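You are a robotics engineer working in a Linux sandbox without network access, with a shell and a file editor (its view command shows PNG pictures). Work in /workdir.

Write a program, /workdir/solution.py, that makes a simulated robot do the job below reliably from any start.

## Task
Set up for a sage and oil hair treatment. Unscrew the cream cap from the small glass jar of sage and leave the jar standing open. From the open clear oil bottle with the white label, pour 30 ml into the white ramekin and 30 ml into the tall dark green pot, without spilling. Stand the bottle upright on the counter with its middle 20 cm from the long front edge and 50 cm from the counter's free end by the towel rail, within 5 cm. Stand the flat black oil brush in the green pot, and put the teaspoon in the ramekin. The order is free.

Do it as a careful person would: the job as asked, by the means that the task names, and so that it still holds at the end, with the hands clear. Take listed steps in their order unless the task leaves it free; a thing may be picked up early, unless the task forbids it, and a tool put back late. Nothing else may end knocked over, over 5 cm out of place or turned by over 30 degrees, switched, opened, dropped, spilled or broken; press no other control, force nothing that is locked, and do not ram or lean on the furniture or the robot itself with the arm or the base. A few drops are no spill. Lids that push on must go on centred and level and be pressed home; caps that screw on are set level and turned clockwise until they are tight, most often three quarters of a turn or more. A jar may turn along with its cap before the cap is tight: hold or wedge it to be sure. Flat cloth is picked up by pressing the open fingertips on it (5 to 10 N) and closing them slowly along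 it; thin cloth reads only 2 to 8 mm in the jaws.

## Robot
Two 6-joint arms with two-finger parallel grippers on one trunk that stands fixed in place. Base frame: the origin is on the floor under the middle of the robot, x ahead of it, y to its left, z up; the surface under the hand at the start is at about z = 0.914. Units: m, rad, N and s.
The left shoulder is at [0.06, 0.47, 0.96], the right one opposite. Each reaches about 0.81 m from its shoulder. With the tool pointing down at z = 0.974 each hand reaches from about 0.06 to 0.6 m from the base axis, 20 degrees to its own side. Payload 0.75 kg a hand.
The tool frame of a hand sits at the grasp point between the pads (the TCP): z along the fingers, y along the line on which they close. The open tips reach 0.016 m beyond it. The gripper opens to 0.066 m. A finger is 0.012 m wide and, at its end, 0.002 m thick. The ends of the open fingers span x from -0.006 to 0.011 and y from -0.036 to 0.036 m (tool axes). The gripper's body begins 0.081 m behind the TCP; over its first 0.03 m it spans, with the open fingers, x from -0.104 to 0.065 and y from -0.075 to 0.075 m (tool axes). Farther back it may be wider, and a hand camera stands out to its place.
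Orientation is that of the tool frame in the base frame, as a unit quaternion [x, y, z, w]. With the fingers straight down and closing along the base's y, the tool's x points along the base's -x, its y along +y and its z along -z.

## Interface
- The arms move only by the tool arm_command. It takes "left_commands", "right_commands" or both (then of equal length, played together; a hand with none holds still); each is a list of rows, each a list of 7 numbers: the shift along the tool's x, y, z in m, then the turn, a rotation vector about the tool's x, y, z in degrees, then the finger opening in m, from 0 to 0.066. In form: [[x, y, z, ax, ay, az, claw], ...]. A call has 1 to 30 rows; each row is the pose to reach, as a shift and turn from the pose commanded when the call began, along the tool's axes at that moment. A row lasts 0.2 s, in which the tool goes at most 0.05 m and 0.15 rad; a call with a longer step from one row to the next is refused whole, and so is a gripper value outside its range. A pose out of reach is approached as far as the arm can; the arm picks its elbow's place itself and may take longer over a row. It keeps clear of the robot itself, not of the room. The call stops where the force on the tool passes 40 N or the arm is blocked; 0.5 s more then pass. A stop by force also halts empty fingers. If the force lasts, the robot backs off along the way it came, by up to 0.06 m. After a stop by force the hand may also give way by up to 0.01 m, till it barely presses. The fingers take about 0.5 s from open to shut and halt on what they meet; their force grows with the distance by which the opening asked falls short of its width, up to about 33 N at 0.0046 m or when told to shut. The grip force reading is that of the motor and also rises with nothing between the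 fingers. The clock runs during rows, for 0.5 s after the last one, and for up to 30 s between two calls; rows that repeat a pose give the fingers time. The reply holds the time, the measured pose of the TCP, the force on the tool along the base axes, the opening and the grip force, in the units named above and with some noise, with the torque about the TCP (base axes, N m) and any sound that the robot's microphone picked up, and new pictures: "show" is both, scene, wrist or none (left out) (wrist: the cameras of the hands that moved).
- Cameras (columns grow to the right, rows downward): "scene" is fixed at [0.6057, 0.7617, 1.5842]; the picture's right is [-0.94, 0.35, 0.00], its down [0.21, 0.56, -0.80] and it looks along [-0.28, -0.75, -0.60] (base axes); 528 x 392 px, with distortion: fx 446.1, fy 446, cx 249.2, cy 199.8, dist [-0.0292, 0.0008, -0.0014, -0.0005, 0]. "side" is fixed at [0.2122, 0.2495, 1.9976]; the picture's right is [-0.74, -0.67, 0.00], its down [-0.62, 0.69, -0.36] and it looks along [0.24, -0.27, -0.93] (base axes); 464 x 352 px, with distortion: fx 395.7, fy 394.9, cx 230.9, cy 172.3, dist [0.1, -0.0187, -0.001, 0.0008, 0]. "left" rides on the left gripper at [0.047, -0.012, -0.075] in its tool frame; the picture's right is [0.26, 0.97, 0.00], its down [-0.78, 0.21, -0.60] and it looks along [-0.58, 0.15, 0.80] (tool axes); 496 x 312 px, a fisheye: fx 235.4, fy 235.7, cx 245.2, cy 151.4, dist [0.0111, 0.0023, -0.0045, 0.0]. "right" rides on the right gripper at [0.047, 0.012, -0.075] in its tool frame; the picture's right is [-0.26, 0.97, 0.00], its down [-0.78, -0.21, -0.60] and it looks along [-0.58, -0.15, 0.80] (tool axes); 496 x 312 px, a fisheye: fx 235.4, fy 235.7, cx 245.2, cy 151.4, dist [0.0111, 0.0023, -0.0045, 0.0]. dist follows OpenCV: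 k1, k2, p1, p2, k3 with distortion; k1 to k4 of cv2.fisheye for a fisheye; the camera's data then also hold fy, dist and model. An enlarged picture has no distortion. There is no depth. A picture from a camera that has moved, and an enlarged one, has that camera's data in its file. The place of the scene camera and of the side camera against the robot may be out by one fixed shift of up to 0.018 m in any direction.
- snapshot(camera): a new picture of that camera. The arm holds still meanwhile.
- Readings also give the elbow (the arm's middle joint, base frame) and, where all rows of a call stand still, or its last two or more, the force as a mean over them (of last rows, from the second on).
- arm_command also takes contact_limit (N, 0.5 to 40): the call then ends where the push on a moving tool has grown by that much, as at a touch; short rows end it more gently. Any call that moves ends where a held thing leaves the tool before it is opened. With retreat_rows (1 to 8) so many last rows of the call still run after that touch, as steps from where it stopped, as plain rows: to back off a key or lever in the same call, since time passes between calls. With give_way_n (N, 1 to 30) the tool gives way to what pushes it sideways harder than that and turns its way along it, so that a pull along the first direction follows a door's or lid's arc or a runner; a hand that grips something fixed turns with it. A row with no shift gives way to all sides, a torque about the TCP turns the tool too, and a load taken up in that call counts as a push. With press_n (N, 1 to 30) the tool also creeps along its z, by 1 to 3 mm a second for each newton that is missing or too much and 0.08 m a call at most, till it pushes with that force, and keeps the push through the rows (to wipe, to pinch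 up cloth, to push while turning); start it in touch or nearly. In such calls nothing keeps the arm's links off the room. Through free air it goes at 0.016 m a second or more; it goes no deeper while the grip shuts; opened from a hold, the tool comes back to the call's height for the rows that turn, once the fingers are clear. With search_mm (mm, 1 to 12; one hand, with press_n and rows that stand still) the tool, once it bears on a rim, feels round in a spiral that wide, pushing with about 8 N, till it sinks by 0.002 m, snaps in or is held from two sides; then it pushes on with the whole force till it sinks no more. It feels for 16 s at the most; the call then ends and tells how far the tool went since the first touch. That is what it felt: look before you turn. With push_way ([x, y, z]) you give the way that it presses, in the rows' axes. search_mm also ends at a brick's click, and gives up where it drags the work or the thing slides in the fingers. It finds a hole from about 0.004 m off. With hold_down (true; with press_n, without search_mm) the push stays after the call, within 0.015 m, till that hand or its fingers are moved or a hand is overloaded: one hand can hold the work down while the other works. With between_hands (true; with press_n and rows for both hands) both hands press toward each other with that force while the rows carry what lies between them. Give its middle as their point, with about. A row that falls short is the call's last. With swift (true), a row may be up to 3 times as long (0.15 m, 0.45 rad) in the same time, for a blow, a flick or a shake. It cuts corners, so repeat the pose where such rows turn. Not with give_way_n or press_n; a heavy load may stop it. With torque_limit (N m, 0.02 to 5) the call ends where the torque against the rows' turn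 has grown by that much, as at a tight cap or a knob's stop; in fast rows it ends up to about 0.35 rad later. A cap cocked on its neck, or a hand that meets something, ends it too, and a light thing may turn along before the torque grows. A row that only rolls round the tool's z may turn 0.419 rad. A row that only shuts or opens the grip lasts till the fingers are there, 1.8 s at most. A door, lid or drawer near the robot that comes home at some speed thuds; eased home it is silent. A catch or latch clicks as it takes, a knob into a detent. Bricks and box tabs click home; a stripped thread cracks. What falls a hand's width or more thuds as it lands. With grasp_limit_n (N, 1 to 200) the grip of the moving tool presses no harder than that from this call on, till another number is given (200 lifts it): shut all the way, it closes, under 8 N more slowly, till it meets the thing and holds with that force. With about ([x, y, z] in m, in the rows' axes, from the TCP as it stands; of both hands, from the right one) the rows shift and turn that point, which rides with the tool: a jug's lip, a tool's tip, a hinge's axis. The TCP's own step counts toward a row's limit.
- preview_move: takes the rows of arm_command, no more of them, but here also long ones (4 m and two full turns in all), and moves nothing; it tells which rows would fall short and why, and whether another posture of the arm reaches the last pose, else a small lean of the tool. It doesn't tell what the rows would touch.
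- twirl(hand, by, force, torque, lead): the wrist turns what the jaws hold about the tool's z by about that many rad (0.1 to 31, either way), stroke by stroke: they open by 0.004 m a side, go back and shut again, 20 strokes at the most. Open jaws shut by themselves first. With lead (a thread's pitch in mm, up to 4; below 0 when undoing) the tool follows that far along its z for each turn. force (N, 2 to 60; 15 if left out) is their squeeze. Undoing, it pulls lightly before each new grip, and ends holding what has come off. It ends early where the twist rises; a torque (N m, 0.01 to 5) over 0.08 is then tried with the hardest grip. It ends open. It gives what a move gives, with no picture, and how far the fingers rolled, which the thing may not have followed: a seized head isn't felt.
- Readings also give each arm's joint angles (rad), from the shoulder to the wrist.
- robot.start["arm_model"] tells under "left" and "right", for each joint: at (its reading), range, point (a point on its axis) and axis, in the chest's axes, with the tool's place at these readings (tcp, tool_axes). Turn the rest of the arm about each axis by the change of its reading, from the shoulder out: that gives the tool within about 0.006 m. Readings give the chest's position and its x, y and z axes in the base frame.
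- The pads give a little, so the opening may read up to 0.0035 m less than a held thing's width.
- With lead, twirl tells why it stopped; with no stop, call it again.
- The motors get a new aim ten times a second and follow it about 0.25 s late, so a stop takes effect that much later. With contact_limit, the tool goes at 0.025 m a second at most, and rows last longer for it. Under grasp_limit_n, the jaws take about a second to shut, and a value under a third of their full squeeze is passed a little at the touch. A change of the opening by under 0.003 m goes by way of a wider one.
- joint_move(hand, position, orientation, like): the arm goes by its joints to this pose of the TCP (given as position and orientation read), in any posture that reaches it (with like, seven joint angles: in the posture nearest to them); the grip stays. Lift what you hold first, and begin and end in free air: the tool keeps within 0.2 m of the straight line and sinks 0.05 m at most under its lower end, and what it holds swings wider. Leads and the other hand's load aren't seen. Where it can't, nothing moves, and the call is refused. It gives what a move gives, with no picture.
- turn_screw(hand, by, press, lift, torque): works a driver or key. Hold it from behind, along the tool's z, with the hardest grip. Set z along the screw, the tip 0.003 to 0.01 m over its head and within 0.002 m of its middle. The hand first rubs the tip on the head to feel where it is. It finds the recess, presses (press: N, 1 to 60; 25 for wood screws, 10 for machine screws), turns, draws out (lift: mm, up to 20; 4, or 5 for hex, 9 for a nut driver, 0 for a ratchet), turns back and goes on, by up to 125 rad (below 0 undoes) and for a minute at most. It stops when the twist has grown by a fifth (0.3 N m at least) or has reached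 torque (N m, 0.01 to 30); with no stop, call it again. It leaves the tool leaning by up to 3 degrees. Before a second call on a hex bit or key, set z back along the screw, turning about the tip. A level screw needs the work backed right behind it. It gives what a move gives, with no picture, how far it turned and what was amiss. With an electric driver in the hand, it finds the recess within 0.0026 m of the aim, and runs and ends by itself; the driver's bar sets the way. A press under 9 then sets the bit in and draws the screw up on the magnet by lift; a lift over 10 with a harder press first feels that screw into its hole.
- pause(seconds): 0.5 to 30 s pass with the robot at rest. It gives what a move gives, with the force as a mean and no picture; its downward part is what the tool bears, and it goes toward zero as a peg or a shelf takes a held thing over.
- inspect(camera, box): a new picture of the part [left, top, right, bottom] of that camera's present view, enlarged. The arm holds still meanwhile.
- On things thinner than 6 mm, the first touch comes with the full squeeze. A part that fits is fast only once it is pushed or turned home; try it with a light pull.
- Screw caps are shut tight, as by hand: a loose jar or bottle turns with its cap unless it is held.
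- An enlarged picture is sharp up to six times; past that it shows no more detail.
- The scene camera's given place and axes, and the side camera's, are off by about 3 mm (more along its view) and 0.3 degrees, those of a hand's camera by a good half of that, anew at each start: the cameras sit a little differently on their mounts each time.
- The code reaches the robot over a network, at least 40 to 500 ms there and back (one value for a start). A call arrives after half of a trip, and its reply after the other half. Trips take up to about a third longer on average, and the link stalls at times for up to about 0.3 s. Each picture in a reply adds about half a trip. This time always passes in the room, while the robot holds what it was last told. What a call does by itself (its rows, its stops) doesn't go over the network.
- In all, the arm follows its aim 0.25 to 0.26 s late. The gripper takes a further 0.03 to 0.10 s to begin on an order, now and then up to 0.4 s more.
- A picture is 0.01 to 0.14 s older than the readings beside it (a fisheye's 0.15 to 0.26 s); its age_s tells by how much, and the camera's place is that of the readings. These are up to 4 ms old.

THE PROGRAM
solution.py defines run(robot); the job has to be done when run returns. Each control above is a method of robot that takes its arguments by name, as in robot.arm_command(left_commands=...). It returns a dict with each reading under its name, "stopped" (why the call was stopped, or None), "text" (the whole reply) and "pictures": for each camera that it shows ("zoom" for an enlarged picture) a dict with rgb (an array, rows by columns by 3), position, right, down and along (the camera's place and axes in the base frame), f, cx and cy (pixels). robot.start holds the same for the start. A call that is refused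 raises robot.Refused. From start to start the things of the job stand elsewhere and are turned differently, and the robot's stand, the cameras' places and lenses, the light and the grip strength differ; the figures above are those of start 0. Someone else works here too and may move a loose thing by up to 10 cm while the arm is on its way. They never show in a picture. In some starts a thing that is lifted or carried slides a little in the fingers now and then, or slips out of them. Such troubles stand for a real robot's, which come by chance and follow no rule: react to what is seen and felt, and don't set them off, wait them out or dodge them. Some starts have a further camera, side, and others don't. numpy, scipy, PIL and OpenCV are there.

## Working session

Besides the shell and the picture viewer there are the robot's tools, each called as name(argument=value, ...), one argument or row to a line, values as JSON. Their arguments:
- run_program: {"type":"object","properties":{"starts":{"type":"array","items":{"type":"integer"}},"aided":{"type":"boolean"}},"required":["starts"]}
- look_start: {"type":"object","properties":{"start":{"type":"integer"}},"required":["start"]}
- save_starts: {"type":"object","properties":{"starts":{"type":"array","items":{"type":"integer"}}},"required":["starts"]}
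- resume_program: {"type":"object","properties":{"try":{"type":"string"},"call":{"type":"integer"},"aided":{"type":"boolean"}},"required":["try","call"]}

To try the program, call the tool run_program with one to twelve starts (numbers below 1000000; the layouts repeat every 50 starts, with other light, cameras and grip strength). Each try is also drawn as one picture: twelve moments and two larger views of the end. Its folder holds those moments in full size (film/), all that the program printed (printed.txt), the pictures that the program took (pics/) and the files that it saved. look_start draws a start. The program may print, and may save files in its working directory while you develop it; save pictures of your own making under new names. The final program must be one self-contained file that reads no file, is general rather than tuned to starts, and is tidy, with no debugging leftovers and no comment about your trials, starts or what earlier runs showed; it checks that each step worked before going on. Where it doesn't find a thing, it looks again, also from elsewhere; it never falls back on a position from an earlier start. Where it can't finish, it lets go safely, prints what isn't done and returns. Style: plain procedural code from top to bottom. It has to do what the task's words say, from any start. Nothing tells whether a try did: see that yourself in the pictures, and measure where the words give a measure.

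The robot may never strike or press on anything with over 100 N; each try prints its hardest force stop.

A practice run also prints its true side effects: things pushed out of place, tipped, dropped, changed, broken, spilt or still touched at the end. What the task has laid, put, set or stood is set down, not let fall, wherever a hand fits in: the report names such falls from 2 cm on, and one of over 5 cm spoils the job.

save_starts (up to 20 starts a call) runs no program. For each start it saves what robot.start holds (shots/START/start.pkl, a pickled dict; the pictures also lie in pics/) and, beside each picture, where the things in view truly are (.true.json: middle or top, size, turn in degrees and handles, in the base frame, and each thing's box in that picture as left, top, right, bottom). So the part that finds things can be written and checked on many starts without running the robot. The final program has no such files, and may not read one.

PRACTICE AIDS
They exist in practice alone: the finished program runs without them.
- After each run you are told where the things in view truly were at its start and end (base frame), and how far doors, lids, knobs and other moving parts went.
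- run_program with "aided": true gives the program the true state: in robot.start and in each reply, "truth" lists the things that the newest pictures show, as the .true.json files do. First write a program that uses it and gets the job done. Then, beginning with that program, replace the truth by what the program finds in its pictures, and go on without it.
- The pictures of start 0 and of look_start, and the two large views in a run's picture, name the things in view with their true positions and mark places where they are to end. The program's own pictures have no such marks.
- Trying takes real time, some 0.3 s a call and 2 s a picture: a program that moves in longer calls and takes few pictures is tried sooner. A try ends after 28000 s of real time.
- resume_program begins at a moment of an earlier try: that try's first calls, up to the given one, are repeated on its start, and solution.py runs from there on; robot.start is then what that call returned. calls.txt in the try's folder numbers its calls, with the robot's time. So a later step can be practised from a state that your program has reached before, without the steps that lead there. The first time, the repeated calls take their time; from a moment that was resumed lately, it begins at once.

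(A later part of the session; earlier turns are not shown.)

run_program(
  starts=[604,607,608,609,611,616,617,618,619,620,621,622],
)

```text
start 604: the program ran to its end; ended at 718 s after 520 calls; force stops 1, the hardest at 40 N; side effects: none; picture: runs/030_start604/film.png
truly, at the start (base frame, m): sage jar middle [0.377, -0.299, 0.961], turned -143.0 degrees; coconut oil bottle middle [0.455, -0.175, 0.984], turned 130.0 degrees; oil dish middle [0.432, 0.026, 0.937], turned 87.0 degrees; brush pot middle [0.462, 0.188, 0.964], turned 85.0 degrees; counter front top [0.385, -0.4, 0.914], turned -180.0 degrees; oil brush middle [0.327, 0.282, 0.918], turned 1.0 degrees; teaspoon middle [0.302, -0.07, 0.921], turned 141.0 degrees; spice jar lid middle [0.377, -0.299, 1.005], turned -143.0 degrees; hair lock middle [0.71, -0.461, 1.213]; hair lock middle [0.71, -0.472, 1.214]; hair lock middle [0.71, -0.45, 1.213]; hair lock middle [0.71, -0.439, 1.208]; hair lock middle [0.71, -0.483, 1.218]; hair lock middle [0.71, -0.493, 1.222]; hair lock middle [0.71, -0.428, 1.212]; hair lock middle [0.71, -0.417, 1.217]
truly, at the end (base frame, m): sage jar middle [0.377, -0.3, 0.961], turned -141.0 degrees; coconut oil bottle middle [0.448, -0.125, 0.984], turned 117.0 degrees; oil dish middle [0.43, 0.029, 0.937], turned 83.0 degrees; brush pot middle [0.462, 0.188, 0.964], turned 85.0 degrees; counter front top [0.385, -0.4, 0.914], turned -180.0 degrees; oil brush middle [0.465, 0.165, 1.013], turned 97.0 degrees; teaspoon middle [0.465, 0.044, 0.958], turned -161.0 degrees
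truly, parts that move: pink clip lever turns from 0 (shut) to 34 (open) degrees: -0 at the start, -0 to -0 on the way, -0 at the end; black clip lever turns from 0 (shut) to 34 (open) degrees: -0 at the start, -0 to -0 on the way, -0 at the end; teal clip lever turns from 0 (shut) to 34 (open) degrees: -0 at the start, -0 to -0 on the way, -0 at the end; brown claw clip wing turns from 0 (shut) to 58 (open) degrees: -0 at the start, -0 to -0 on the way, -0 at the end; curling iron clamp turns from 0 (shut) to 24 (open) degrees: -0 at the start, -0 to -0 on the way, -0 at the end; curling iron dial turns from 0 (shut) to 240 (open) degrees: 0 at the start, 0 to 0 on the way, 0 at the end; top end chest drawer slides from 0 (shut) to 455 (open) mm: 0 at the start, 0 to 0 on the way, 0 at the end; second end chest drawer slides from 0 (shut) to 455 (open) mm: 0 at the start, 0 to 0 on the way, 0 at the end
While trying to pour 30 ml into the ramekin: the oil's level does not show.
Poured, by the level in the bottle: 30.8 ml into the ramekin, 30.0 ml into the pot.
All done.

start 607: the program ran to its end; ended at 818 s after 507 calls; force stops 0; side effects: none; picture: runs/030_start607/film.png
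truly, at the start (base frame, m): sage jar middle [0.412, -0.176, 0.961], turned 145.0 degrees; coconut oil bottle middle [0.502, -0.167, 0.984], turned 47.0 degrees; oil dish middle [0.531, 0.04, 0.937], turned 4.0 degrees; brush pot middle [0.538, 0.172, 0.964], turned -26.0 degrees; counter front top [0.435, -0.4, 0.914], turned -180.0 degrees; oil brush middle [0.45, 0.277, 0.918], turned 166.0 degrees; teaspoon middle [0.36, -0.02, 0.921], turned -178.0 degrees; spice jar lid middle [0.412, -0.176, 1.005], turned 145.0 degrees
truly, at the end (base frame, m): sage jar middle [0.414, -0.176, 0.961], turned 144.0 degrees; coconut oil bottle middle [0.5, -0.126, 0.984], turned 87.0 degrees; oil dish middle [0.531, 0.04, 0.937], turned 4.0 degrees; brush pot middle [0.538, 0.172, 0.964], turned -26.0 degrees; counter front top [0.435, -0.4, 0.914], turned -180.0 degrees; oil brush middle [0.56, 0.178, 1.013], turned -165.0 degrees; teaspoon middle [0.558, 0.026, 0.955], turned 174.0 degrees; spice jar lid middle [0.357, -0.245, 0.922], turned 91.0 degrees
truly, parts that move: pink clip lever turns from 0 (shut) to 34 (open) degrees: -0 at the start, -0 to -0 on the way, -0 at the end; black clip lever turns from 0 (shut) to 34 (open) degrees: -0 at the start, -0 to -0 on the way, -0 at the end; teal clip lever turns from 0 (shut) to 34 (open) degrees: -0 at the start, -0 to -0 on the way, -0 at the end; brown claw clip wing turns from 0 (shut) to 58 (open) degrees: -0 at the start, -0 to -0 on the way, -0 at the end; curling iron clamp turns from 0 (shut) to 24 (open) degrees: -0 at the start, -0 to -0 on the way, -0 at the end; top end chest drawer slides from 0 (shut) to 455 (open) mm: 0 at the start, 0 to 0 on the way, 0 at the end; curling iron dial turns from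 0 (shut) to 240 (open) degrees: 0 at the start, 0 to 0 on the way, 0 at the end
Poured, by the level in the bottle: 32.0 ml into the ramekin, 28.6 ml into the pot.
All done.

start 608: the program ran to its end; ended at 789 s after 460 calls; force stops 0; side effects: none; picture: runs/030_start608/film.png
truly, at the start (base frame, m): sage jar middle [0.447, -0.344, 0.961], turned 170.0 degrees; coconut oil bottle middle [0.568, -0.178, 0.984], turned 44.0 degrees; oil dish middle [0.531, -0.058, 0.937], turned 2.0 degrees; brush pot middle [0.546, 0.078, 0.964], turned -71.0 degrees; counter front top [0.485, -0.5, 0.914], turned -180.0 degrees; oil brush middle [0.401, 0.139, 0.918], turned -74.0 degrees; teaspoon middle [0.443, -0.107, 0.921], turned -86.0 degrees; spice jar lid middle [0.447, -0.344, 1.005], turned 170.0 degrees
truly, at the end (base frame, m): sage jar middle [0.448, -0.344, 0.961], turned 170.0 degrees; coconut oil bottle middle [0.548, -0.224, 0.984], turned 123.0 degrees; oil dish middle [0.531, -0.058, 0.937], turned 2.0 degrees; brush pot middle [0.546, 0.078, 0.964], turned -71.0 degrees; counter front top [0.485, -0.5, 0.914], turned -180.0 degrees; oil brush middle [0.568, 0.085, 1.013], turned -162.0 degrees; teaspoon middle [0.552, -0.029, 0.957], turned -118.0 degrees; spice jar lid middle [0.558, -0.342, 0.922], turned 106.0 degrees
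truly, parts that move: black clip lever turns from 0 (shut) to 34 (open) degrees: -0 at the start, -0 to -0 on the way, -0 at the end; pink clip lever turns from 0 (shut) to 34 (open) degrees: -0 at the start, -0 to -0 on the way, -0 at the end; teal clip lever turns from 0 (shut) to 34 (open) degrees: -0 at the start, -0 to -0 on the way, -0 at the end; top end chest drawer slides from 0 (shut) to 455 (open) mm: 0 at the start, 0 to 0 on the way, 0 at the end; curling iron clamp turns from 0 (shut) to 24 (open) degrees: -0 at the start, -0 to -0 on the way, -0 at the end; brown claw clip wing turns from 0 (shut) to 58 (open) degrees: -0 at the start, -0 to -0 on the way, -0 at the end; curling iron dial turns from 0 (shut) to 240 (open) degrees: 0 at the start, 0 to 0 on the way, 0 at the end
Poured, by the level in the bottle: 28.8 ml into the ramekin, 28.7 ml into the pot.
All done.

start 609: the program ran to its end; ended at 667 s after 460 calls; force stops 5, the hardest at 40 N; side effects: none; picture: runs/030_start609/film.png
truly, at the start (base frame, m): sage jar middle [0.529, -0.369, 0.961], turned -17.0 degrees; coconut oil bottle middle [0.499, -0.11, 0.984], turned -119.0 degrees; oil dish middle [0.566, 0.028, 0.937], turned -94.0 degrees; brush pot middle [0.557, 0.231, 0.964], turned 81.0 degrees; counter front top [0.435, -0.45, 0.914], turned -180.0 degrees; oil brush middle [0.38, 0.214, 0.918], turned 90.0 degrees; teaspoon middle [0.369, -0.029, 0.921], turned -174.0 degrees; spice jar lid middle [0.529, -0.369, 1.005], turned -17.0 degrees
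truly, at the end (base frame, m): sage jar middle [0.53, -0.369, 0.961], turned -17.0 degrees; coconut oil bottle middle [0.491, -0.165, 0.984], turned 101.0 degrees; oil dish middle [0.566, 0.028, 0.937], turned -94.0 degrees; brush pot middle [0.557, 0.231, 0.964], turned 81.0 degrees; counter front top [0.435, -0.45, 0.914], turned -180.0 degrees; oil brush middle [0.565, 0.209, 1.013], turned 110.0 degrees; teaspoon middle [0.583, -0.003, 0.957], turned 120.0 degrees
truly, parts that move: black clip lever turns from 0 (shut) to 34 (open) degrees: -0 at the start, -0 to -0 on the way, -0 at the end; pink clip lever turns from 0 (shut) to 34 (open) degrees: -0 at the start, -0 to -0 on the way, -0 at the end; teal clip lever turns from 0 (shut) to 34 (open) degrees: -0 at the start, -0 to -0 on the way, -0 at the end; brown claw clip wing turns from 0 (shut) to 58 (open) degrees: -0 at the start, -0 to -0 on the way, -0 at the end; curling iron clamp turns from 0 (shut) to 24 (open) degrees: -0 at the start, -0 to -0 on the way, -0 at the end; top end chest drawer slides from 0 (shut) to 455 (open) mm: 0 at the start, 0 to 0 on the way, 0 at the end; second end chest drawer slides from 0 (shut) to 455 (open) mm: 0 at the start, 0 to 0 on the way, 0 at the end; curling iron dial turns from 0 (shut) to 240 (open) degrees: 0 at the start, 0 to 0 on the way, 0 at the end
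Poured, by the level in the bottle: 30.8 ml into the ramekin, 28.9 ml into the pot.
All done.

start 611: the program ran to its end; ended at 759 s after 515 calls; force stops 0; side effects: none; picture: runs/030_start611/film.png
truly, at the start (base frame, m): sage jar middle [0.504, -0.2, 0.961], turned 10.0 degrees; coconut oil bottle middle [0.614, -0.163, 0.984], turned -62.0 degrees; oil dish middle [0.494, 0.078, 0.937], turned 87.0 degrees; brush pot middle [0.613, -0.026, 0.964], turned 14.0 degrees; counter front top [0.535, -0.45, 0.914], turned -180.0 degrees; oil brush middle [0.617, 0.223, 0.918], turned -21.0 degrees; teaspoon middle [0.472, -0.062, 0.921], turned 56.0 degrees; spice jar lid middle [0.504, -0.2, 1.005], turned 10.0 degrees
truly, at the end (base frame, m): sage jar middle [0.505, -0.201, 0.961], turned 9.0 degrees; coconut oil bottle middle [0.597, -0.175, 0.984], turned -109.0 degrees; oil dish middle [0.494, 0.078, 0.937], turned 87.0 degrees; brush pot middle [0.613, -0.026, 0.964], turned 14.0 degrees; counter front top [0.535, -0.45, 0.914], turned -180.0 degrees; oil brush middle [0.607, -0.003, 1.013], turned -76.0 degrees; teaspoon middle [0.514, 0.051, 0.956], turned 112.0 degrees; spice jar lid middle [0.546, -0.29, 0.922], turned -45.0 degrees
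truly, parts that move: black clip lever turns from 0 (shut) to 34 (open) degrees: -0 at the start, -0 to -0 on the way, -0 at the end; pink clip lever turns from 0 (shut) to 34 (open) degrees: -0 at the start, -0 to -0 on the way, -0 at the end; teal clip lever turns from 0 (shut) to 34 (open) degrees: -0 at the start, -0 to -0 on the way, -0 at the end; top end chest drawer slides from 0 (shut) to 455 (open) mm: 0 at the start, 0 to 0 on the way, 0 at the end; curling iron clamp turns from 0 (shut) to 24 (open) degrees: -0 at the start, -0 to -0 on the way, -0 at the end; brown claw clip wing turns from 0 (shut) to 58 (open) degrees: -0 at the start, -0 to -0 on the way, -0 at the end; second end chest drawer slides from 0 (shut) to 455 (open) mm: 0 at the start, 0 to 0 on the way, 0 at the end; curling iron dial turns from 0 (shut) to 240 (open) degrees: 0 at the start, 0 to 0 on the way, 0 at the end
Poured, by the level in the bottle: 29.7 ml into the ramekin, 30.5 ml into the pot.
All done.

start 616: the program ran to its end; ended at 1440 s after 1108 calls; force stops 0; side effects: none; picture: runs/030_start616/film.png
truly, at the start (base frame, m): sage jar middle [0.531, -0.333, 0.961], turned 112.0 degrees; coconut oil bottle middle [0.482, -0.151, 0.984], turned -102.0 degrees; oil dish middle [0.547, -0.045, 0.937], turned -112.0 degrees; brush pot middle [0.472, 0.118, 0.964], turned 93.0 degrees; counter front top [0.435, -0.45, 0.914], turned -180.0 degrees; oil brush middle [0.554, 0.194, 0.918], turned 89.0 degrees; teaspoon middle [0.331, 0.056, 0.921], turned -88.0 degrees; spice jar lid middle [0.531, -0.333, 1.005], turned 112.0 degrees
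truly, at the end (base frame, m): sage jar middle [0.534, -0.335, 0.961], turned 123.0 degrees; coconut oil bottle middle [0.501, -0.167, 0.984], turned 150.0 degrees; oil dish middle [0.493, 0.035, 0.937], turned -113.0 degrees; brush pot middle [0.472, 0.118, 0.964], turned 93.0 degrees; counter front top [0.435, -0.45, 0.914], turned -180.0 degrees; oil brush middle [0.473, 0.095, 1.013], turned 91.0 degrees; teaspoon middle [0.458, 0.023, 0.958], turned 21.0 degrees; spice jar lid middle [0.36, -0.258, 0.922], turned 78.0 degrees
truly, parts that move: black clip lever turns from 0 (shut) to 34 (open) degrees: -0 at the start, -0 to -0 on the way, -0 at the end; pink clip lever turns from 0 (shut) to 34 (open) degrees: -0 at the start, -0 to -0 on the way, -0 at the end; teal clip lever turns from 0 (shut) to 34 (open) degrees: -0 at the start, -0 to -0 on the way, -0 at the end; brown claw clip wing turns from 0 (shut) to 58 (open) degrees: -0 at the start, -0 to -0 on the way, -0 at the end; curling iron clamp turns from 0 (shut) to 24 (open) degrees: -0 at the start, -0 to -0 on the way, -0 at the end; second end chest drawer slides from 0 (shut) to 455 (open) mm: 0 at the start, 0 to 0 on the way, 0 at the end; curling iron dial turns from 0 (shut) to 240 (open) degrees: 0 at the start, 0 to 0 on the way, 0 at the end; top end chest drawer slides from 0 (shut) to 455 (open) mm: 0 at the start, 0 to 0 on the way, 0 at the end
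While trying to pour 30 ml into the pot: the right hand has no room or reach.
While trying to pour 30 ml into the pot: the oil's level does not show.
While trying to pour 30 ml into the pot: the oil's level does not show.
While trying to pour 30 ml into the pot: the bottle is no longer where it was.
While trying to pour 30 ml into the pot: the bottle is no longer where it was.
While trying to pour 30 ml into the pot: the oil's level does not show.
While trying to pour 30 ml into the pot: the oil's level does not show.
Poured, by the level in the bottle: 33.0 ml into the ramekin, 12.8 ml into the pot.
Not done: pour 30 ml into the pot.

start 617: the program ran to its end; ended at 553 s after 410 calls; force stops 0; side effects: none; picture: runs/030_start617/film.png
truly, at the start (base frame, m): sage jar middle [0.474, -0.303, 0.961], turned 119.0 degrees; coconut oil bottle middle [0.564, -0.162, 0.984], turned 99.0 degrees; oil dish middle [0.545, -0.025, 0.937], turned 117.0 degrees; brush pot middle [0.479, 0.117, 0.964], turned -159.0 degrees; counter front top [0.485, -0.45, 0.914], turned -180.0 degrees; oil brush middle [0.462, 0.258, 0.918], turned 179.0 degrees; teaspoon middle [0.412, -0.146, 0.921], turned 124.0 degrees; spice jar lid middle [0.474, -0.303, 1.005], turned 119.0 degrees
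truly, at the end (base frame, m): sage jar middle [0.474, -0.303, 0.961], turned 119.0 degrees; coconut oil bottle middle [0.552, -0.17, 0.984], turned 103.0 degrees; oil dish middle [0.545, -0.025, 0.937], turned 117.0 degrees; brush pot middle [0.479, 0.117, 0.964], turned -159.0 degrees; counter front top [0.485, -0.45, 0.914], turned -180.0 degrees; oil brush middle [0.501, 0.122, 1.013], turned -168.0 degrees; teaspoon middle [0.579, -0.012, 0.957], turned -160.0 degrees; spice jar lid middle [0.411, -0.35, 0.922], turned 72.0 degrees
truly, parts that move: black clip lever turns from 0 (shut) to 34 (open) degrees: -0 at the start, -0 to -0 on the way, -0 at the end; pink clip lever turns from 0 (shut) to 34 (open) degrees: -0 at the start, -0 to -0 on the way, -0 at the end; teal clip lever turns from 0 (shut) to 34 (open) degrees: -0 at the start, -0 to -0 on the way, -0 at the end; brown claw clip wing turns from 0 (shut) to 58 (open) degrees: -0 at the start, -0 to -0 on the way, -0 at the end; top end chest drawer slides from 0 (shut) to 455 (open) mm: 0 at the start, 0 to 0 on the way, 0 at the end; curling iron clamp turns from 0 (shut) to 24 (open) degrees: -0 at the start, -0 to -0 on the way, -0 at the end; second end chest drawer slides from 0 (shut) to 455 (open) mm: 0 at the start, 0 to 0 on the way, 0 at the end
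Poured, by the level in the bottle: 28.8 ml into the ramekin, 28.6 ml into the pot.
All done.

start 618: the program ran to its end; ended at 734 s after 474 calls; force stops 0; side effects: none; picture: runs/030_start618/film.png
truly, at the start (base frame, m): sage jar middle [0.473, -0.34, 0.961], turned 24.0 degrees; coconut oil bottle middle [0.512, -0.117, 0.984], turned -167.0 degrees; oil dish middle [0.528, -0.011, 0.937], turned -20.0 degrees; brush pot middle [0.46, 0.107, 0.964], turned 67.0 degrees; counter front top [0.435, -0.45, 0.914], turned -180.0 degrees; oil brush middle [0.409, 0.233, 0.918], turned 22.0 degrees; teaspoon middle [0.357, 0.094, 0.921], turned 93.0 degrees; spice jar lid middle [0.473, -0.34, 1.005], turned 24.0 degrees
truly, at the end (base frame, m): sage jar middle [0.473, -0.337, 0.961], turned 34.0 degrees; coconut oil bottle middle [0.484, -0.175, 0.984], turned 102.0 degrees; oil dish middle [0.528, -0.011, 0.937], turned -20.0 degrees; brush pot middle [0.46, 0.107, 0.964], turned 67.0 degrees; counter front top [0.435, -0.45, 0.914], turned -180.0 degrees; oil brush middle [0.466, 0.085, 1.013], turned 105.0 degrees; teaspoon middle [0.497, 0.004, 0.957], turned -19.0 degrees
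truly, parts that move: black clip lever turns from 0 (shut) to 34 (open) degrees: -0 at the start, -0 to -0 on the way, -0 at the end; pink clip lever turns from 0 (shut) to 34 (open) degrees: -0 at the start, -0 to -0 on the way, -0 at the end; teal clip lever turns from 0 (shut) to 34 (open) degrees: -0 at the start, -0 to -0 on the way, -0 at the end; brown claw clip wing turns from 0 (shut) to 58 (open) degrees: -0 at the start, -0 to -0 on the way, -0 at the end; curling iron clamp turns from 0 (shut) to 24 (open) degrees: -0 at the start, -0 to -0 on the way, -0 at the end; top end chest drawer slides from 0 (shut) to 455 (open) mm: 0 at the start, 0 to 0 on the way, 0 at the end; curling iron dial turns from 0 (shut) to 240 (open) degrees: 0 at the start, 0 to 0 on the way, 0 at the end
Poured, by the level in the bottle: 29.0 ml into the ramekin, 29.0 ml into the pot.
All done.

start 619: the program ran to its end; ended at 815 s after 549 calls; force stops 1, the hardest at 40 N; side effects: none; picture: runs/030_start619/film.png
truly, at the start (base frame, m): sage jar middle [0.477, -0.349, 0.961], turned -93.0 degrees; coconut oil bottle middle [0.495, -0.16, 0.984], turned -47.0 degrees; oil dish middle [0.488, -0.056, 0.937], turned -1.0 degrees; brush pot middle [0.524, 0.067, 0.964], turned 30.0 degrees; counter front top [0.435, -0.5, 0.914], turned 180.0 degrees; oil brush middle [0.489, 0.195, 0.918], turned 33.0 degrees; teaspoon middle [0.369, 0.081, 0.921], turned 3.0 degrees; spice jar lid middle [0.477, -0.349, 1.005], turned -93.0 degrees
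truly, at the end (base frame, m): sage jar middle [0.472, -0.351, 0.961], turned -95.0 degrees; coconut oil bottle middle [0.496, -0.221, 0.984], turned 34.0 degrees; oil dish middle [0.488, -0.056, 0.937], turned -1.0 degrees; brush pot middle [0.526, 0.05, 0.964], turned 41.0 degrees; counter front top [0.435, -0.5, 0.914], turned 180.0 degrees; oil brush middle [0.532, 0.027, 1.013], turned 107.0 degrees; teaspoon middle [0.457, -0.067, 0.956], turned 21.0 degrees; spice jar lid middle [0.358, -0.315, 0.922], turned -130.0 degrees
truly, parts that move: black clip lever turns from 0 (shut) to 34 (open) degrees: -0 at the start, -0 to -0 on the way, -0 at the end; pink clip lever turns from 0 (shut) to 34 (open) degrees: -0 at the start, -0 to -0 on the way, -0 at the end; teal clip lever turns from 0 (shut) to 34 (open) degrees: -0 at the start, -0 to -0 on the way, -0 at the end; brown claw clip wing turns from 0 (shut) to 58 (open) degrees: -0 at the start, -0 to -0 on the way, -0 at the end; curling iron clamp turns from 0 (shut) to 24 (open) degrees: -0 at the start, -0 to -0 on the way, -0 at the end; top end chest drawer slides from 0 (shut) to 455 (open) mm: 0 at the start, 0 to 0 on the way, 0 at the end; second end chest drawer slides from 0 (shut) to 455 (open) mm: 0 at the start, 0 to 0 on the way, 0 at the end; curling iron dial turns from 0 (shut) to 240 (open) degrees: 0 at the start, 0 to 0 on the way, 0 at the end
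While trying to stand the brush in the pot: the brush does not find the pot's opening.
Poured, by the level in the bottle: 30.7 ml into the ramekin, 31.9 ml into the pot.
All done.

start 620: the program ran to its end; ended at 688 s after 446 calls; force stops 0; side effects: none; picture: runs/030_start620/film.png
truly, at the start (base frame, m): sage jar middle [0.393, -0.267, 0.961], turned -12.0 degrees; coconut oil bottle middle [0.496, -0.111, 0.984], turned 64.0 degrees; oil dish middle [0.537, 0.054, 0.937], turned 131.0 degrees; brush pot middle [0.388, 0.141, 0.964], turned 108.0 degrees; counter front top [0.435, -0.4, 0.914], turned -180.0 degrees; oil brush middle [0.525, 0.301, 0.918], turned -80.0 degrees; teaspoon middle [0.368, -0.007, 0.921], turned 60.0 degrees; spice jar lid middle [0.393, -0.267, 1.005], turned -12.0 degrees
truly, at the end (base frame, m): sage jar middle [0.394, -0.268, 0.961], turned -4.0 degrees; coconut oil bottle middle [0.5, -0.124, 0.984], turned 33.0 degrees; oil dish middle [0.537, 0.054, 0.937], turned 131.0 degrees; brush pot middle [0.388, 0.141, 0.964], turned 108.0 degrees; counter front top [0.435, -0.4, 0.914], turned -180.0 degrees; oil brush middle [0.406, 0.155, 1.013], turned -140.0 degrees; teaspoon middle [0.551, 0.03, 0.955], turned 121.0 degrees
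truly, parts that move: pink clip lever turns from 0 (shut) to 34 (open) degrees: -0 at the start, -0 to -0 on the way, -0 at the end; black clip lever turns from 0 (shut) to 34 (open) degrees: -0 at the start, -0 to -0 on the way, -0 at the end; teal clip lever turns from 0 (shut) to 34 (open) degrees: -0 at the start, -0 to -0 on the way, -0 at the end; brown claw clip wing turns from 0 (shut) to 58 (open) degrees: -0 at the start, -0 to -0 on the way, -0 at the end; curling iron clamp turns from 0 (shut) to 24 (open) degrees: -0 at the start, -0 to -0 on the way, -0 at the end; top end chest drawer slides from 0 (shut) to 455 (open) mm: 0 at the start, 0 to 0 on the way, 0 at the end; curling iron dial turns from 0 (shut) to 240 (open) degrees: 0 at the start, 0 to 0 on the way, 0 at the end
Poured, by the level in the bottle: 32.5 ml into the ramekin, 29.2 ml into the pot.
All done.

start 621: the program ran to its end; ended at 683 s after 438 calls; force stops 0; side effects: none; picture: runs/030_start621/film.png
truly, at the start (base frame, m): sage jar middle [0.501, -0.404, 0.961], turned 178.0 degrees; coconut oil bottle middle [0.531, -0.166, 0.984], turned 106.0 degrees; oil dish middle [0.607, -0.066, 0.937], turned -159.0 degrees; brush pot middle [0.53, 0.065, 0.964], turned 120.0 degrees; counter front top [0.485, -0.5, 0.914], turned 180.0 degrees; oil brush middle [0.436, 0.139, 0.918], turned 96.0 degrees; teaspoon middle [0.426, -0.051, 0.921], turned 45.0 degrees; spice jar lid middle [0.501, -0.404, 1.005], turned 178.0 degrees
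truly, at the end (base frame, m): sage jar middle [0.498, -0.403, 0.961], turned 177.0 degrees; coconut oil bottle middle [0.545, -0.219, 0.984], turned 33.0 degrees; oil dish middle [0.607, -0.066, 0.937], turned -159.0 degrees; brush pot middle [0.53, 0.065, 0.964], turned 120.0 degrees; counter front top [0.485, -0.5, 0.914], turned 180.0 degrees; oil brush middle [0.527, 0.042, 1.013], turned 82.0 degrees; teaspoon middle [0.602, -0.096, 0.955], turned 75.0 degrees; spice jar lid middle [0.404, -0.401, 0.922], turned 145.0 degrees
truly, parts that move: black clip lever turns from 0 (shut) to 34 (open) degrees: -0 at the start, -0 to -0 on the way, -0 at the end; pink clip lever turns from 0 (shut) to 34 (open) degrees: -0 at the start, -0 to -0 on the way, -0 at the end; teal clip lever turns from 0 (shut) to 34 (open) degrees: -0 at the start, -0 to -0 on the way, -0 at the end; top end chest drawer slides from 0 (shut) to 455 (open) mm: 0 at the start, 0 to 0 on the way, 0 at the end; curling iron clamp turns from 0 (shut) to 24 (open) degrees: -0 at the start, -0 to -0 on the way, -0 at the end; second end chest drawer slides from 0 (shut) to 455 (open) mm: 0 at the start, 0 to 0 on the way, 0 at the end; brown claw clip wing turns from 0 (shut) to 58 (open) degrees: -0 at the start, -0 to -0 on the way, -0 at the end
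Poured, by the level in the bottle: 29.1 ml into the ramekin, 29.6 ml into the pot.
All done.

start 622: the program ran to its end; ended at 855 s after 455 calls; force stops 0; side effects: none; picture: runs/030_start622/film.png
truly, at the start (base frame, m): sage jar middle [0.374, -0.196, 0.961], turned -128.0 degrees; coconut oil bottle middle [0.453, -0.223, 0.984], turned -21.0 degrees; oil dish middle [0.49, -0.107, 0.937], turned -4.0 degrees; brush pot middle [0.425, -0.004, 0.964], turned 154.0 degrees; counter front top [0.385, -0.5, 0.914], turned -180.0 degrees; oil brush middle [0.395, 0.135, 0.918], turned 6.0 degrees; teaspoon middle [0.304, -0.026, 0.921], turned -138.0 degrees; spice jar lid middle [0.374, -0.196, 1.005], turned -128.0 degrees; pink clip lever middle [0.62, -0.35, 0.929], turned to -0.0 degrees (shut 0.0, open 34.0); elastic hair tie middle [0.634, -0.441, 0.916]; sectioning clip middle [0.62, -0.35, 0.922], turned -172.0 degrees; hair lock middle [0.71, -0.507, 1.224]; hair lock middle [0.71, -0.517, 1.217]; hair lock middle [0.71, -0.528, 1.212]; hair lock middle [0.71, -0.539, 1.208]; hair lock middle [0.71, -0.55, 1.213]
truly, at the end (base frame, m): sage jar middle [0.374, -0.196, 0.961], turned -139.0 degrees; coconut oil bottle middle [0.444, -0.222, 0.984], turned -94.0 degrees; oil dish middle [0.49, -0.107, 0.937], turned -4.0 degrees; brush pot middle [0.425, -0.004, 0.964], turned 154.0 degrees; counter front top [0.385, -0.5, 0.914], turned -180.0 degrees; oil brush middle [0.426, -0.027, 1.013], turned 92.0 degrees; teaspoon middle [0.521, -0.115, 0.956], turned 160.0 degrees; spice jar lid middle [0.303, -0.249, 0.922], turned -175.0 degrees
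truly, parts that move: pink clip lever turns from 0 (shut) to 34 (open) degrees: -0 at the start, -0 to -0 on the way, -0 at the end; black clip lever turns from 0 (shut) to 34 (open) degrees: -0 at the start, -0 to -0 on the way, -0 at the end; teal clip lever turns from 0 (shut) to 34 (open) degrees: -0 at the start, -0 to -0 on the way, -0 at the end; brown claw clip wing turns from 0 (shut) to 58 (open) degrees: -0 at the start, -0 to -0 on the way, -0 at the end; curling iron clamp turns from 0 (shut) to 24 (open) degrees: -0 at the start, -0 to -0 on the way, -0 at the end; curling iron dial turns from 0 (shut) to 240 (open) degrees: 0 at the start, 0 to 0 on the way, 0 at the end; second end chest drawer slides from 0 (shut) to 455 (open) mm: 0 at the start, 0 to 0 on the way, 0 at the end; top end chest drawer slides from 0 (shut) to 455 (open) mm: 0 at the start, 0 to 0 on the way, 0 at the end
Poured, by the level in the bottle: 29.0 ml into the ramekin, 30.6 ml into the pot.
All done.
```

View /workdir/v/a.png

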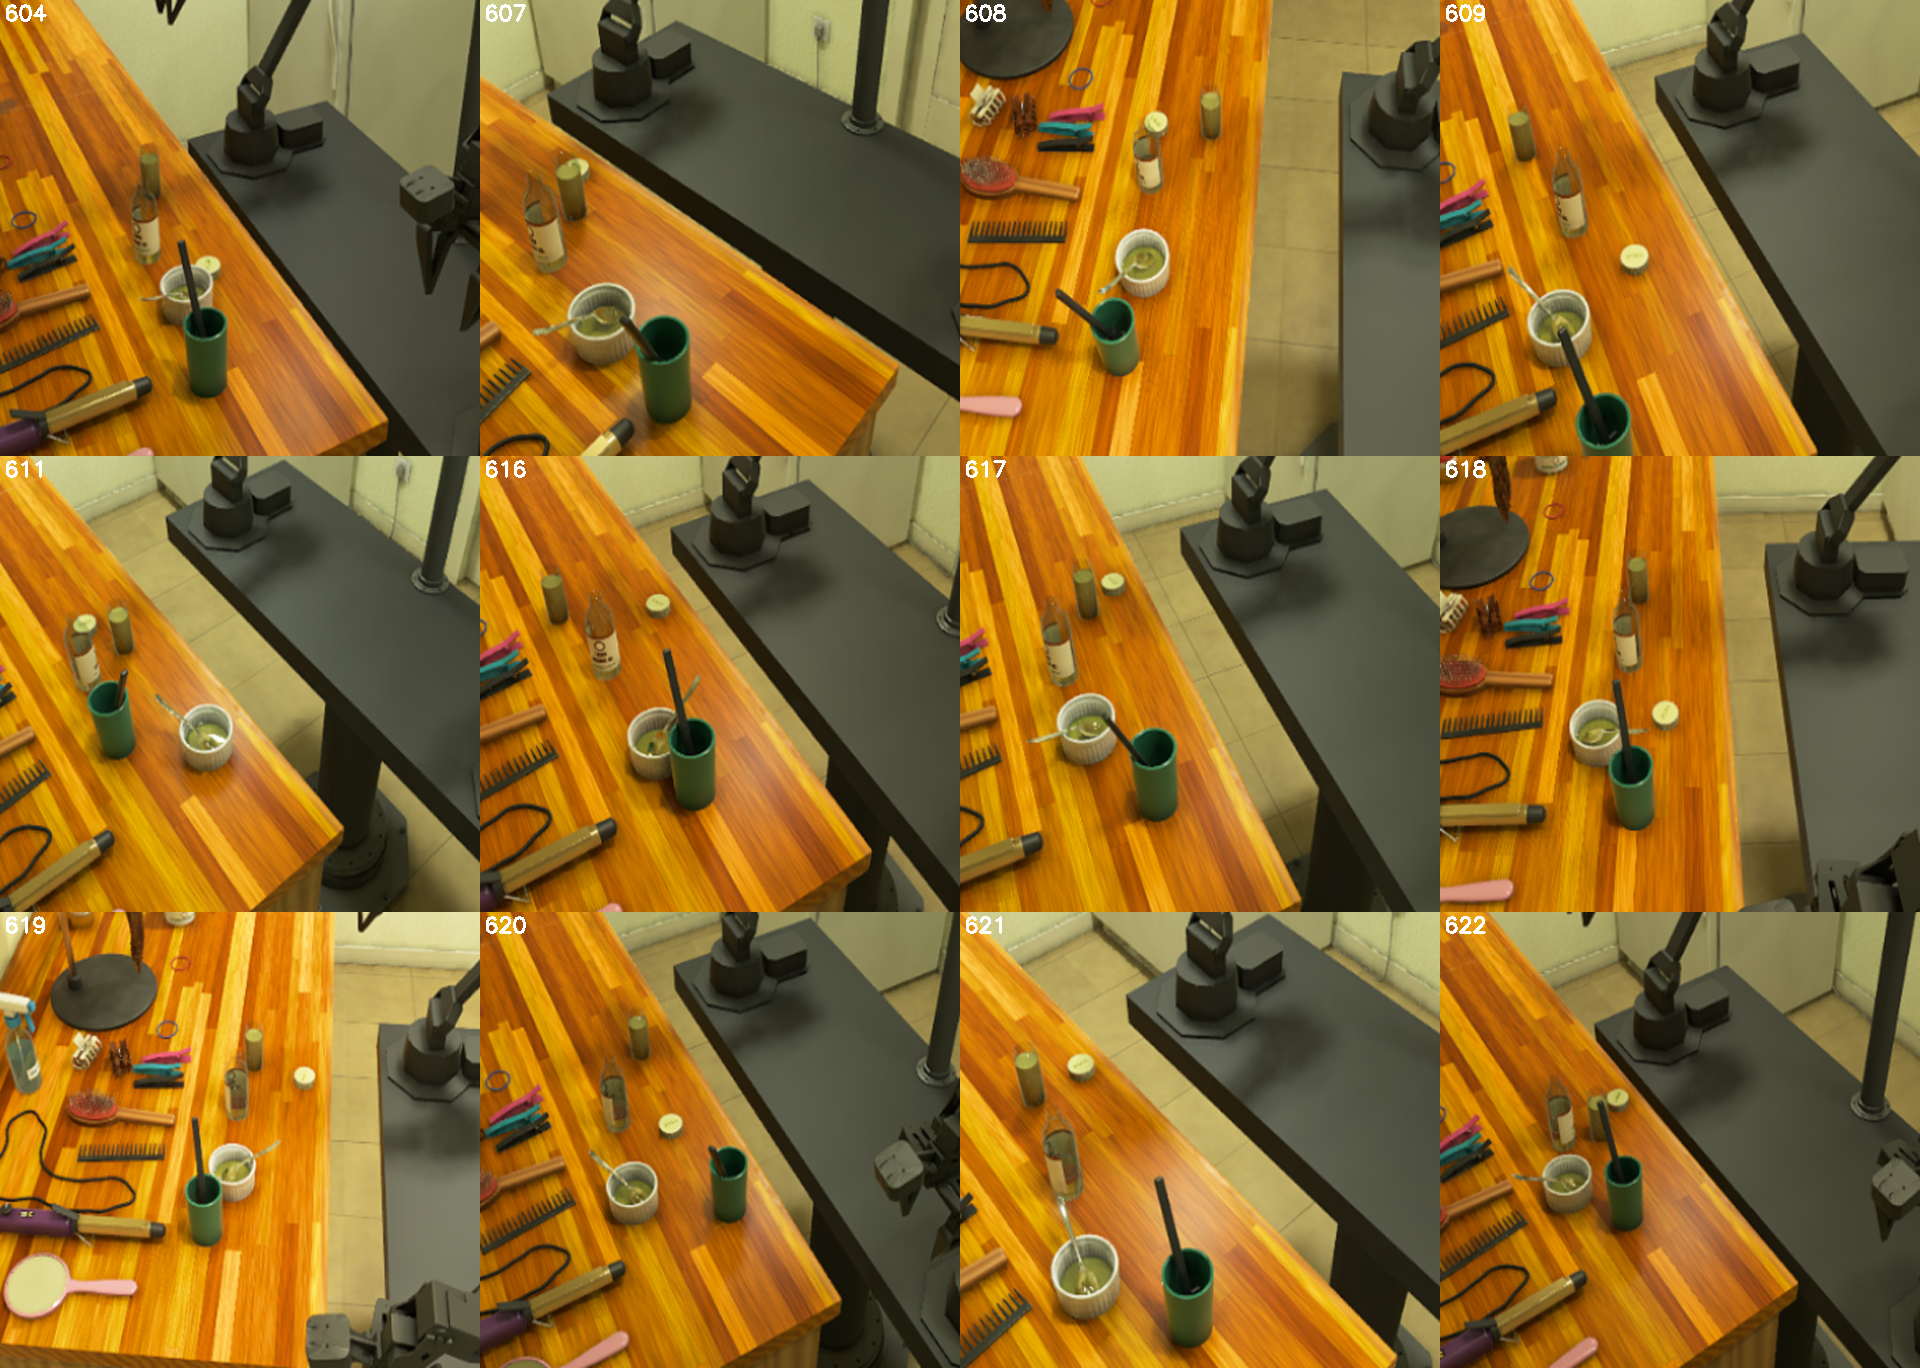

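View /workdir/runs/030_start616/film.png

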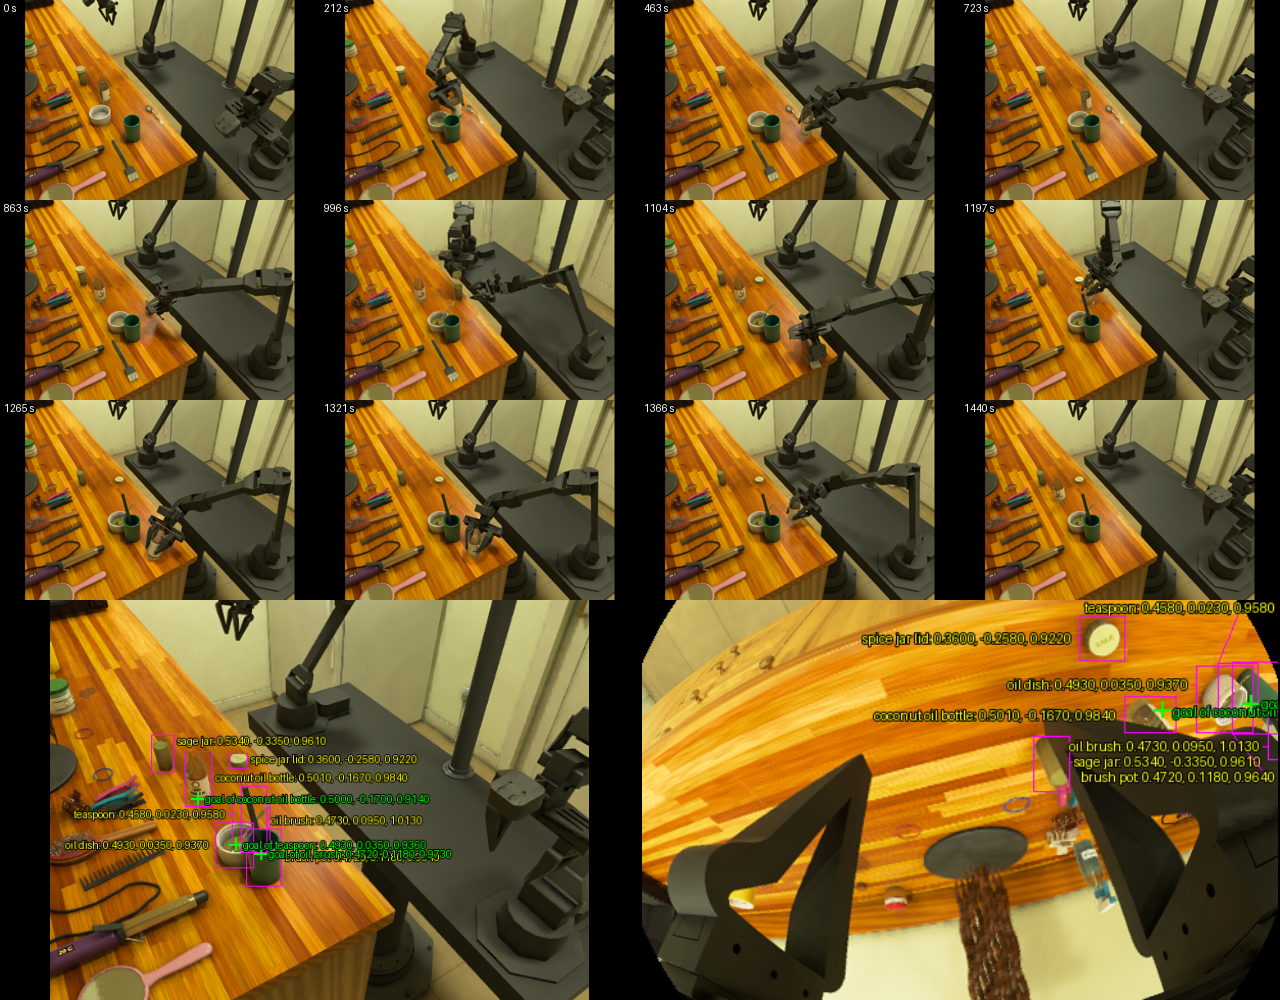

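```bash
cd /workdir && cat src/e_oil.py
```

```text
# ---------------------------------------------------------------- the bottle seen from close by

WINDOW_MIDDLE, WINDOW_HALF = rad(90), rad(65)
BOTTLE_RADIUS, OIL_RADIUS = 0.0242, 0.0228
LOGO_HEIGHT, LOGO_INSIDE, LOGO_OUTSIDE = 0.0679, 0.0068, 0.0093
BOTTLE_FLOOR, LIP_RADIUS = 0.005, 0.009
BOTTLE_INSIDE = np.array([(0.098, OIL_RADIUS), (0.106, 0.0213), (0.114, 0.0173), (0.122, 0.0093), (BOTTLE_TOP, LIP_RADIUS)])
ML_PER_METRE = 1e6 * np.pi * OIL_RADIUS ** 2


def on_wall(angles, heights, radius=BOTTLE_RADIUS):
    return np.stack(np.broadcast_arrays(radius * np.cos(angles), radius * np.sin(angles), heights), -1)


def label_edges(name, eye):
    """The edges of the label, its brown band and its ring (SOLID) and the bottle's fainter sides (PALE), from the eye."""
    def covered(angle):
        return abs(wrap(angle - WINDOW_MIDDLE)) > WINDOW_HALF + 0.05

    facing, half = np.arctan2(eye[1], eye[0]), np.arccos(BOTTLE_RADIUS / norm(eye[:2]))
    heights = np.linspace(LABEL_FOOT, LABEL_TOP, 31)
    lines = [(on_wall(angle, heights), spin(2, angle)[:3, 1], SOLID)
             for angle in WINDOW_MIDDLE + np.array([-1, 1]) * WINDOW_HALF if abs(wrap(angle - facing)) < half - 0.1]
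    for angle in (facing - half, facing + half):
        lines += [(on_wall(angle, part), spin(2, angle)[:3, 0], SOLID if clear and covered(angle) else PALE)
                  for part, clear in ((heights[:5], True), (heights[4:-7], False), (heights[-8:], True))]
    for angle in facing + np.arange(0.1 - half, half - 0.15, 0.05):
        if covered(angle + 0.025):
            lines += [(on_wall(angle + np.array([0, 0.05]), z), UP, SOLID) for z in (LABEL_FOOT, BAND_FOOT, LABEL_TOP)]
    around = np.arange(16)[:, None] * np.pi / 8 + [-0.1, 0.1]
    for radius in (LOGO_INSIDE, LOGO_OUTSIDE):
        angles = WINDOW_MIDDLE + np.pi + radius * np.cos(around) / BOTTLE_RADIUS
        arcs = on_wall(angles, LOGO_HEIGHT + radius * np.sin(around))
        lines += [(arc, np.ones(3), SOLID) for arc in arcs[np.abs(wrap(angles[:, 0] - facing)) < half - 0.3]]
    return edge_points(lines, eye)


def toward_camera(picture, pose):
    """The eye in the bottle's frame, and a frame in the bottle's middle whose x points to it."""
    eye = apply(inv(pose), [picture["pose"][:3, 3]])[0]
    return eye, shift(0, 0, 0.05) @ spin(2, np.arctan2(eye[1], eye[0]))


def find_shoulder(picture, pose):
    """The pose near this one at which the bottle's shoulder and neck show, darker than what is behind, and how clearly."""
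    eye, frame = toward_camera(picture, pose)
    z = np.arange(0.087, BOTTLE_TOP, 0.002)
    radius = np.interp(z, *BOTTLE_INSIDE.T) + 0.001
    slope = np.gradient(radius, z)
    half = np.arccos(np.clip((radius - slope * (z - eye[2])) / norm(eye[:2]), -1, 1))
    sides = [on_wall(np.arctan2(eye[1], eye[0]) + side * half, z, radius) for side in (-1, 1)]
    points, normals, _ = edge_points([(side, side[1:] * [1, 1, 0], PALE) for side in sides], eye)
    moves = np.stack(combos(np.arange(-6, 7) * 0.004, np.arange(-24, 25) * 0.0015, np.arange(-2, 3) * 0.002), -1)
    poses = pose @ frame @ shift(moves) @ inv(frame)
    blue = np.log(picture["even"][..., 2] + 0.05)
    inner, outer = [sample(picture, blue, apply(poses, points + way * 0.0018 * normals))[0] for way in (-1, 1)]
    score = np.clip((outer - inner) / 0.12, -0.2, 1).mean(1) - 2 * np.abs(moves) @ [1, 0.3, 5]
    return poses[score.argmax()], score.max()


def fit_bottle(picture, pose, spread):
    """The bottle's pose in a picture from its side, and how well its edges fit.

    The spread is for shifts toward the camera, across and up, then for turns about these three ways.
    """
    bare = dict(picture, plain=2 * picture["even"], colours=np.ones_like(picture["colours"]),
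                free=np.ones_like(picture["free"]))
    for scale in (1, 0.4):
        frame = toward_camera(picture, pose)[1]
        change, quality, _ = fit("bottle", [(bare, pose)], scale * np.array(spread), frame, label_edges)
        pose = pose @ change
    return pose, quality


def fit_label(picture, pose, expected):
    """Sets the label's edges exactly on the picture's. Gives the pose, the share that fits and how far they were off."""
    spread = np.array([0.003, 0.001, 0.006, rad(0.3), rad(1.5), rad(4)])
    frame, image, first_miss = toward_camera(picture, pose)[1], np.log(picture["even"] + 0.05), None
    for reach in (0.002, 0.0014, 0.001, 0.0008, 0.0008):
        points, normals, kinds = label_edges("bottle", toward_camera(picture, pose)[0])
        points, normals = points[kinds == SOLID], normals[kinds == SOLID]
        offsets = np.linspace(-1, 1, 33) * (reach + 0.0003)
        across, seen = sample(picture, image, apply(pose, points[:, None] + offsets[:, None] * normals[:, None]))
        slope = norm(np.gradient(across, offsets, axis=1), axis=-1) * np.exp(-(offsets / reach) ** 2) + 1e-3
        found, trust = slope ** 4 @ offsets / (slope ** 4).sum(1), np.tanh(slope.max(1) / 200) * seen.all(1)
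        normals = normals @ frame[:3, :3]
        jacobian = np.c_[normals, np.cross(apply(inv(frame), points), normals)]
        drift, step = untwist(inv(expected @ frame) @ pose @ frame), np.zeros(6)
        for _ in range(4):
            weighted = jacobian.T * trust / (1 + (5 * (found - jacobian @ step) / reach) ** 2) / 0.0005 ** 2
            step = np.linalg.solve(weighted @ jacobian + np.diag(spread ** -2), weighted @ found - drift / spread ** 2)
        pose = pose @ frame @ twist(step) @ inv(frame)
        first_miss = first_miss or np.percentile(np.abs(jacobian @ step), 80)
    return pose, (trust * (np.abs(found - jacobian @ step) < 0.0003)).mean(), first_miss


def label_ink(angles, heights):
    """What ink on the label (1) and its absence (-0.3) speak for; 0 where the label leaves a gap."""
    across = np.abs(wrap(angles - WINDOW_MIDDLE - np.pi))
    ring = np.hypot(across * BOTTLE_RADIUS, heights - LOGO_HEIGHT)
    ink = ((heights > BAND_FOOT) & (heights < LABEL_TOP)) | ((ring > LOGO_INSIDE) & (ring < LOGO_OUTSIDE))
    text = sum((across < rad(half)) & (np.abs(heights - z) < 0.0037) for half, z in ((24, 0.0523), (47, 0.04)))
    return np.where(ink, 1.0, np.where(text, 0.5, -0.3)) * (across < np.pi - WINDOW_HALF) * (heights < LABEL_TOP)


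def turn_to_label(picture, pose):
    """The bottle's pose, turned about its axis so that the label's print lies where the picture shows it."""
    eye = toward_camera(picture, pose)[0]
    angles = np.arctan2(eye[1], eye[0]) + rad(np.arange(-64, 65, 2.0))
    heights = np.arange(0.028, 0.0975, 0.001)[:, None]
    green = sample(picture, np.log(picture["even"][..., 1] + 0.03), apply(pose, on_wall(angles, heights)))[0]
    dark = ramp(cv2.dilate(green, np.ones((9, 1)), anchor=(0, 8)) - green, 0.15, 0.65)
    turns = rad(np.arange(0, 360, 2.0))
    ink = label_ink(angles - turns[:, None, None], heights[5:-5])
    score = np.max([(ink * (dark[k:k + ink.shape[1]] - 0.45 * (ink > 0))).sum((1, 2)) for k in range(11)], 0)
    return pose @ spin(2, np.angle(np.exp(1j * turns[score > score.max() - 1]).mean()))


def window_angle(grip):
    """How far the gap in the label is from facing the hand's camera, for poses of the bottle in the tool frame."""
    return np.abs(wrap(np.arctan2(-grip[..., 2, 1], -grip[..., 2, 0]) - WINDOW_MIDDLE))


def oil_level(picture, pose, low, high):
    """How high, from low to high, the oil stands in the nearly upright bottle. None if it does not show.

    The level is an edge right across the label's gap, more amber below. The far side's brown band counts less.
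    """
    eye = toward_camera(picture, pose)[0]
    angles = np.arctan2(eye[1], eye[0]) + rad(np.arange(-55, 56, 1.0))
    angles = angles[np.abs(wrap(angles - WINDOW_MIDDLE)) < WINDOW_HALF - rad(5)]
    if len(angles) < 8:
        return None
    levels = np.arange(low - 0.001, high + 0.001, 0.0002)
    foot = apply(pose, on_wall(angles, 0.0, OIL_RADIUS))
    near = on_wall(angles, levels[:, None] + (pose[2, 3] - foot[:, 2]) / pose[2, 2], OIL_RADIUS)
    ray = near - eye
    far_height = near[..., 2] - 2 * ray[..., 2] * (near * ray)[..., :2].sum(-1) / (ray ** 2)[..., :2].sum(-1)
    wall = sample(picture, np.log(picture["even"] + 0.05), apply(pose, near))[0]
    colour = cv2.blur(np.dstack([3 * (wall[..., 0] - wall[..., 1]), wall[..., 1]]), (3, 3))
    step = -np.gradient(colour, axis=0)
    edge = 0.7 * np.tanh(norm(step, axis=-1) / 0.04) + 0.3 * np.tanh(step[..., 0] / 0.03)
    score = blur(edge * np.where(np.abs(far_height - LABEL_TOP) < 0.004, 0.7, 1), 2.5).mean(1)
    best = (score + 6 * levels).argmax()
    return levels[best] if score[best] > 0.3 else None


def read_oil(hand, picture, least, most):
    """Reads how many millilitres are left in the held bottle. What is gone counts for the vessel being filled."""
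    pose = tool_pose(hand) @ S.held[hand][1]
    level = oil_level(picture, pose, *(BOTTLE_FLOOR + np.array([least, most]) / ML_PER_METRE))
    turned = not S.filling and (inv(pose) @ turn_to_label(picture, pose))[0, 0] < 0.7
    if level is None or fit_label(picture, pose, pose)[1] < (0.92 if turned else 0.65):
        raise GiveUp("the oil's level does not show")
    left = (level - BOTTLE_FLOOR) * ML_PER_METRE
    if S.filling:
        S.poured[S.filling] += S.oil - left
    S.oil, S.filling = left, None


def outflow(tilt, seconds):
    """The millilitres that run out in this time. The flow goes with the square of what stands above the lip."""
    z = np.arange(BOTTLE_FLOOR, BOTTLE_TOP, 0.0005)
    radius, tilt = np.interp(z, *BOTTLE_INSIDE.T), np.asarray(tilt)[..., None]
    fill = np.clip((((BOTTLE_TOP - z) * np.cos(tilt) + 0.0017) / np.sin(tilt) - LIP_RADIUS) / radius, -1, 1)
    kept = 1e6 * 0.0005 * (radius ** 2 * (np.arcsin(fill) + fill * np.sqrt(1 - fill ** 2) + np.pi / 2)).sum(-1)
    excess = np.maximum(S.oil - kept, 0)
    return excess - excess / (1 + 0.0174 * (seconds + 1.25) * excess)


def tilt_for(amount):
    """The tilt, as the arm reads it, at which this many millilitres run out in the usual time."""
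    tilts = rad(np.arange(60, 115, 0.1))
    return np.interp(amount, outflow(tilts, 2.0), tilts) - S.tilt_error
```

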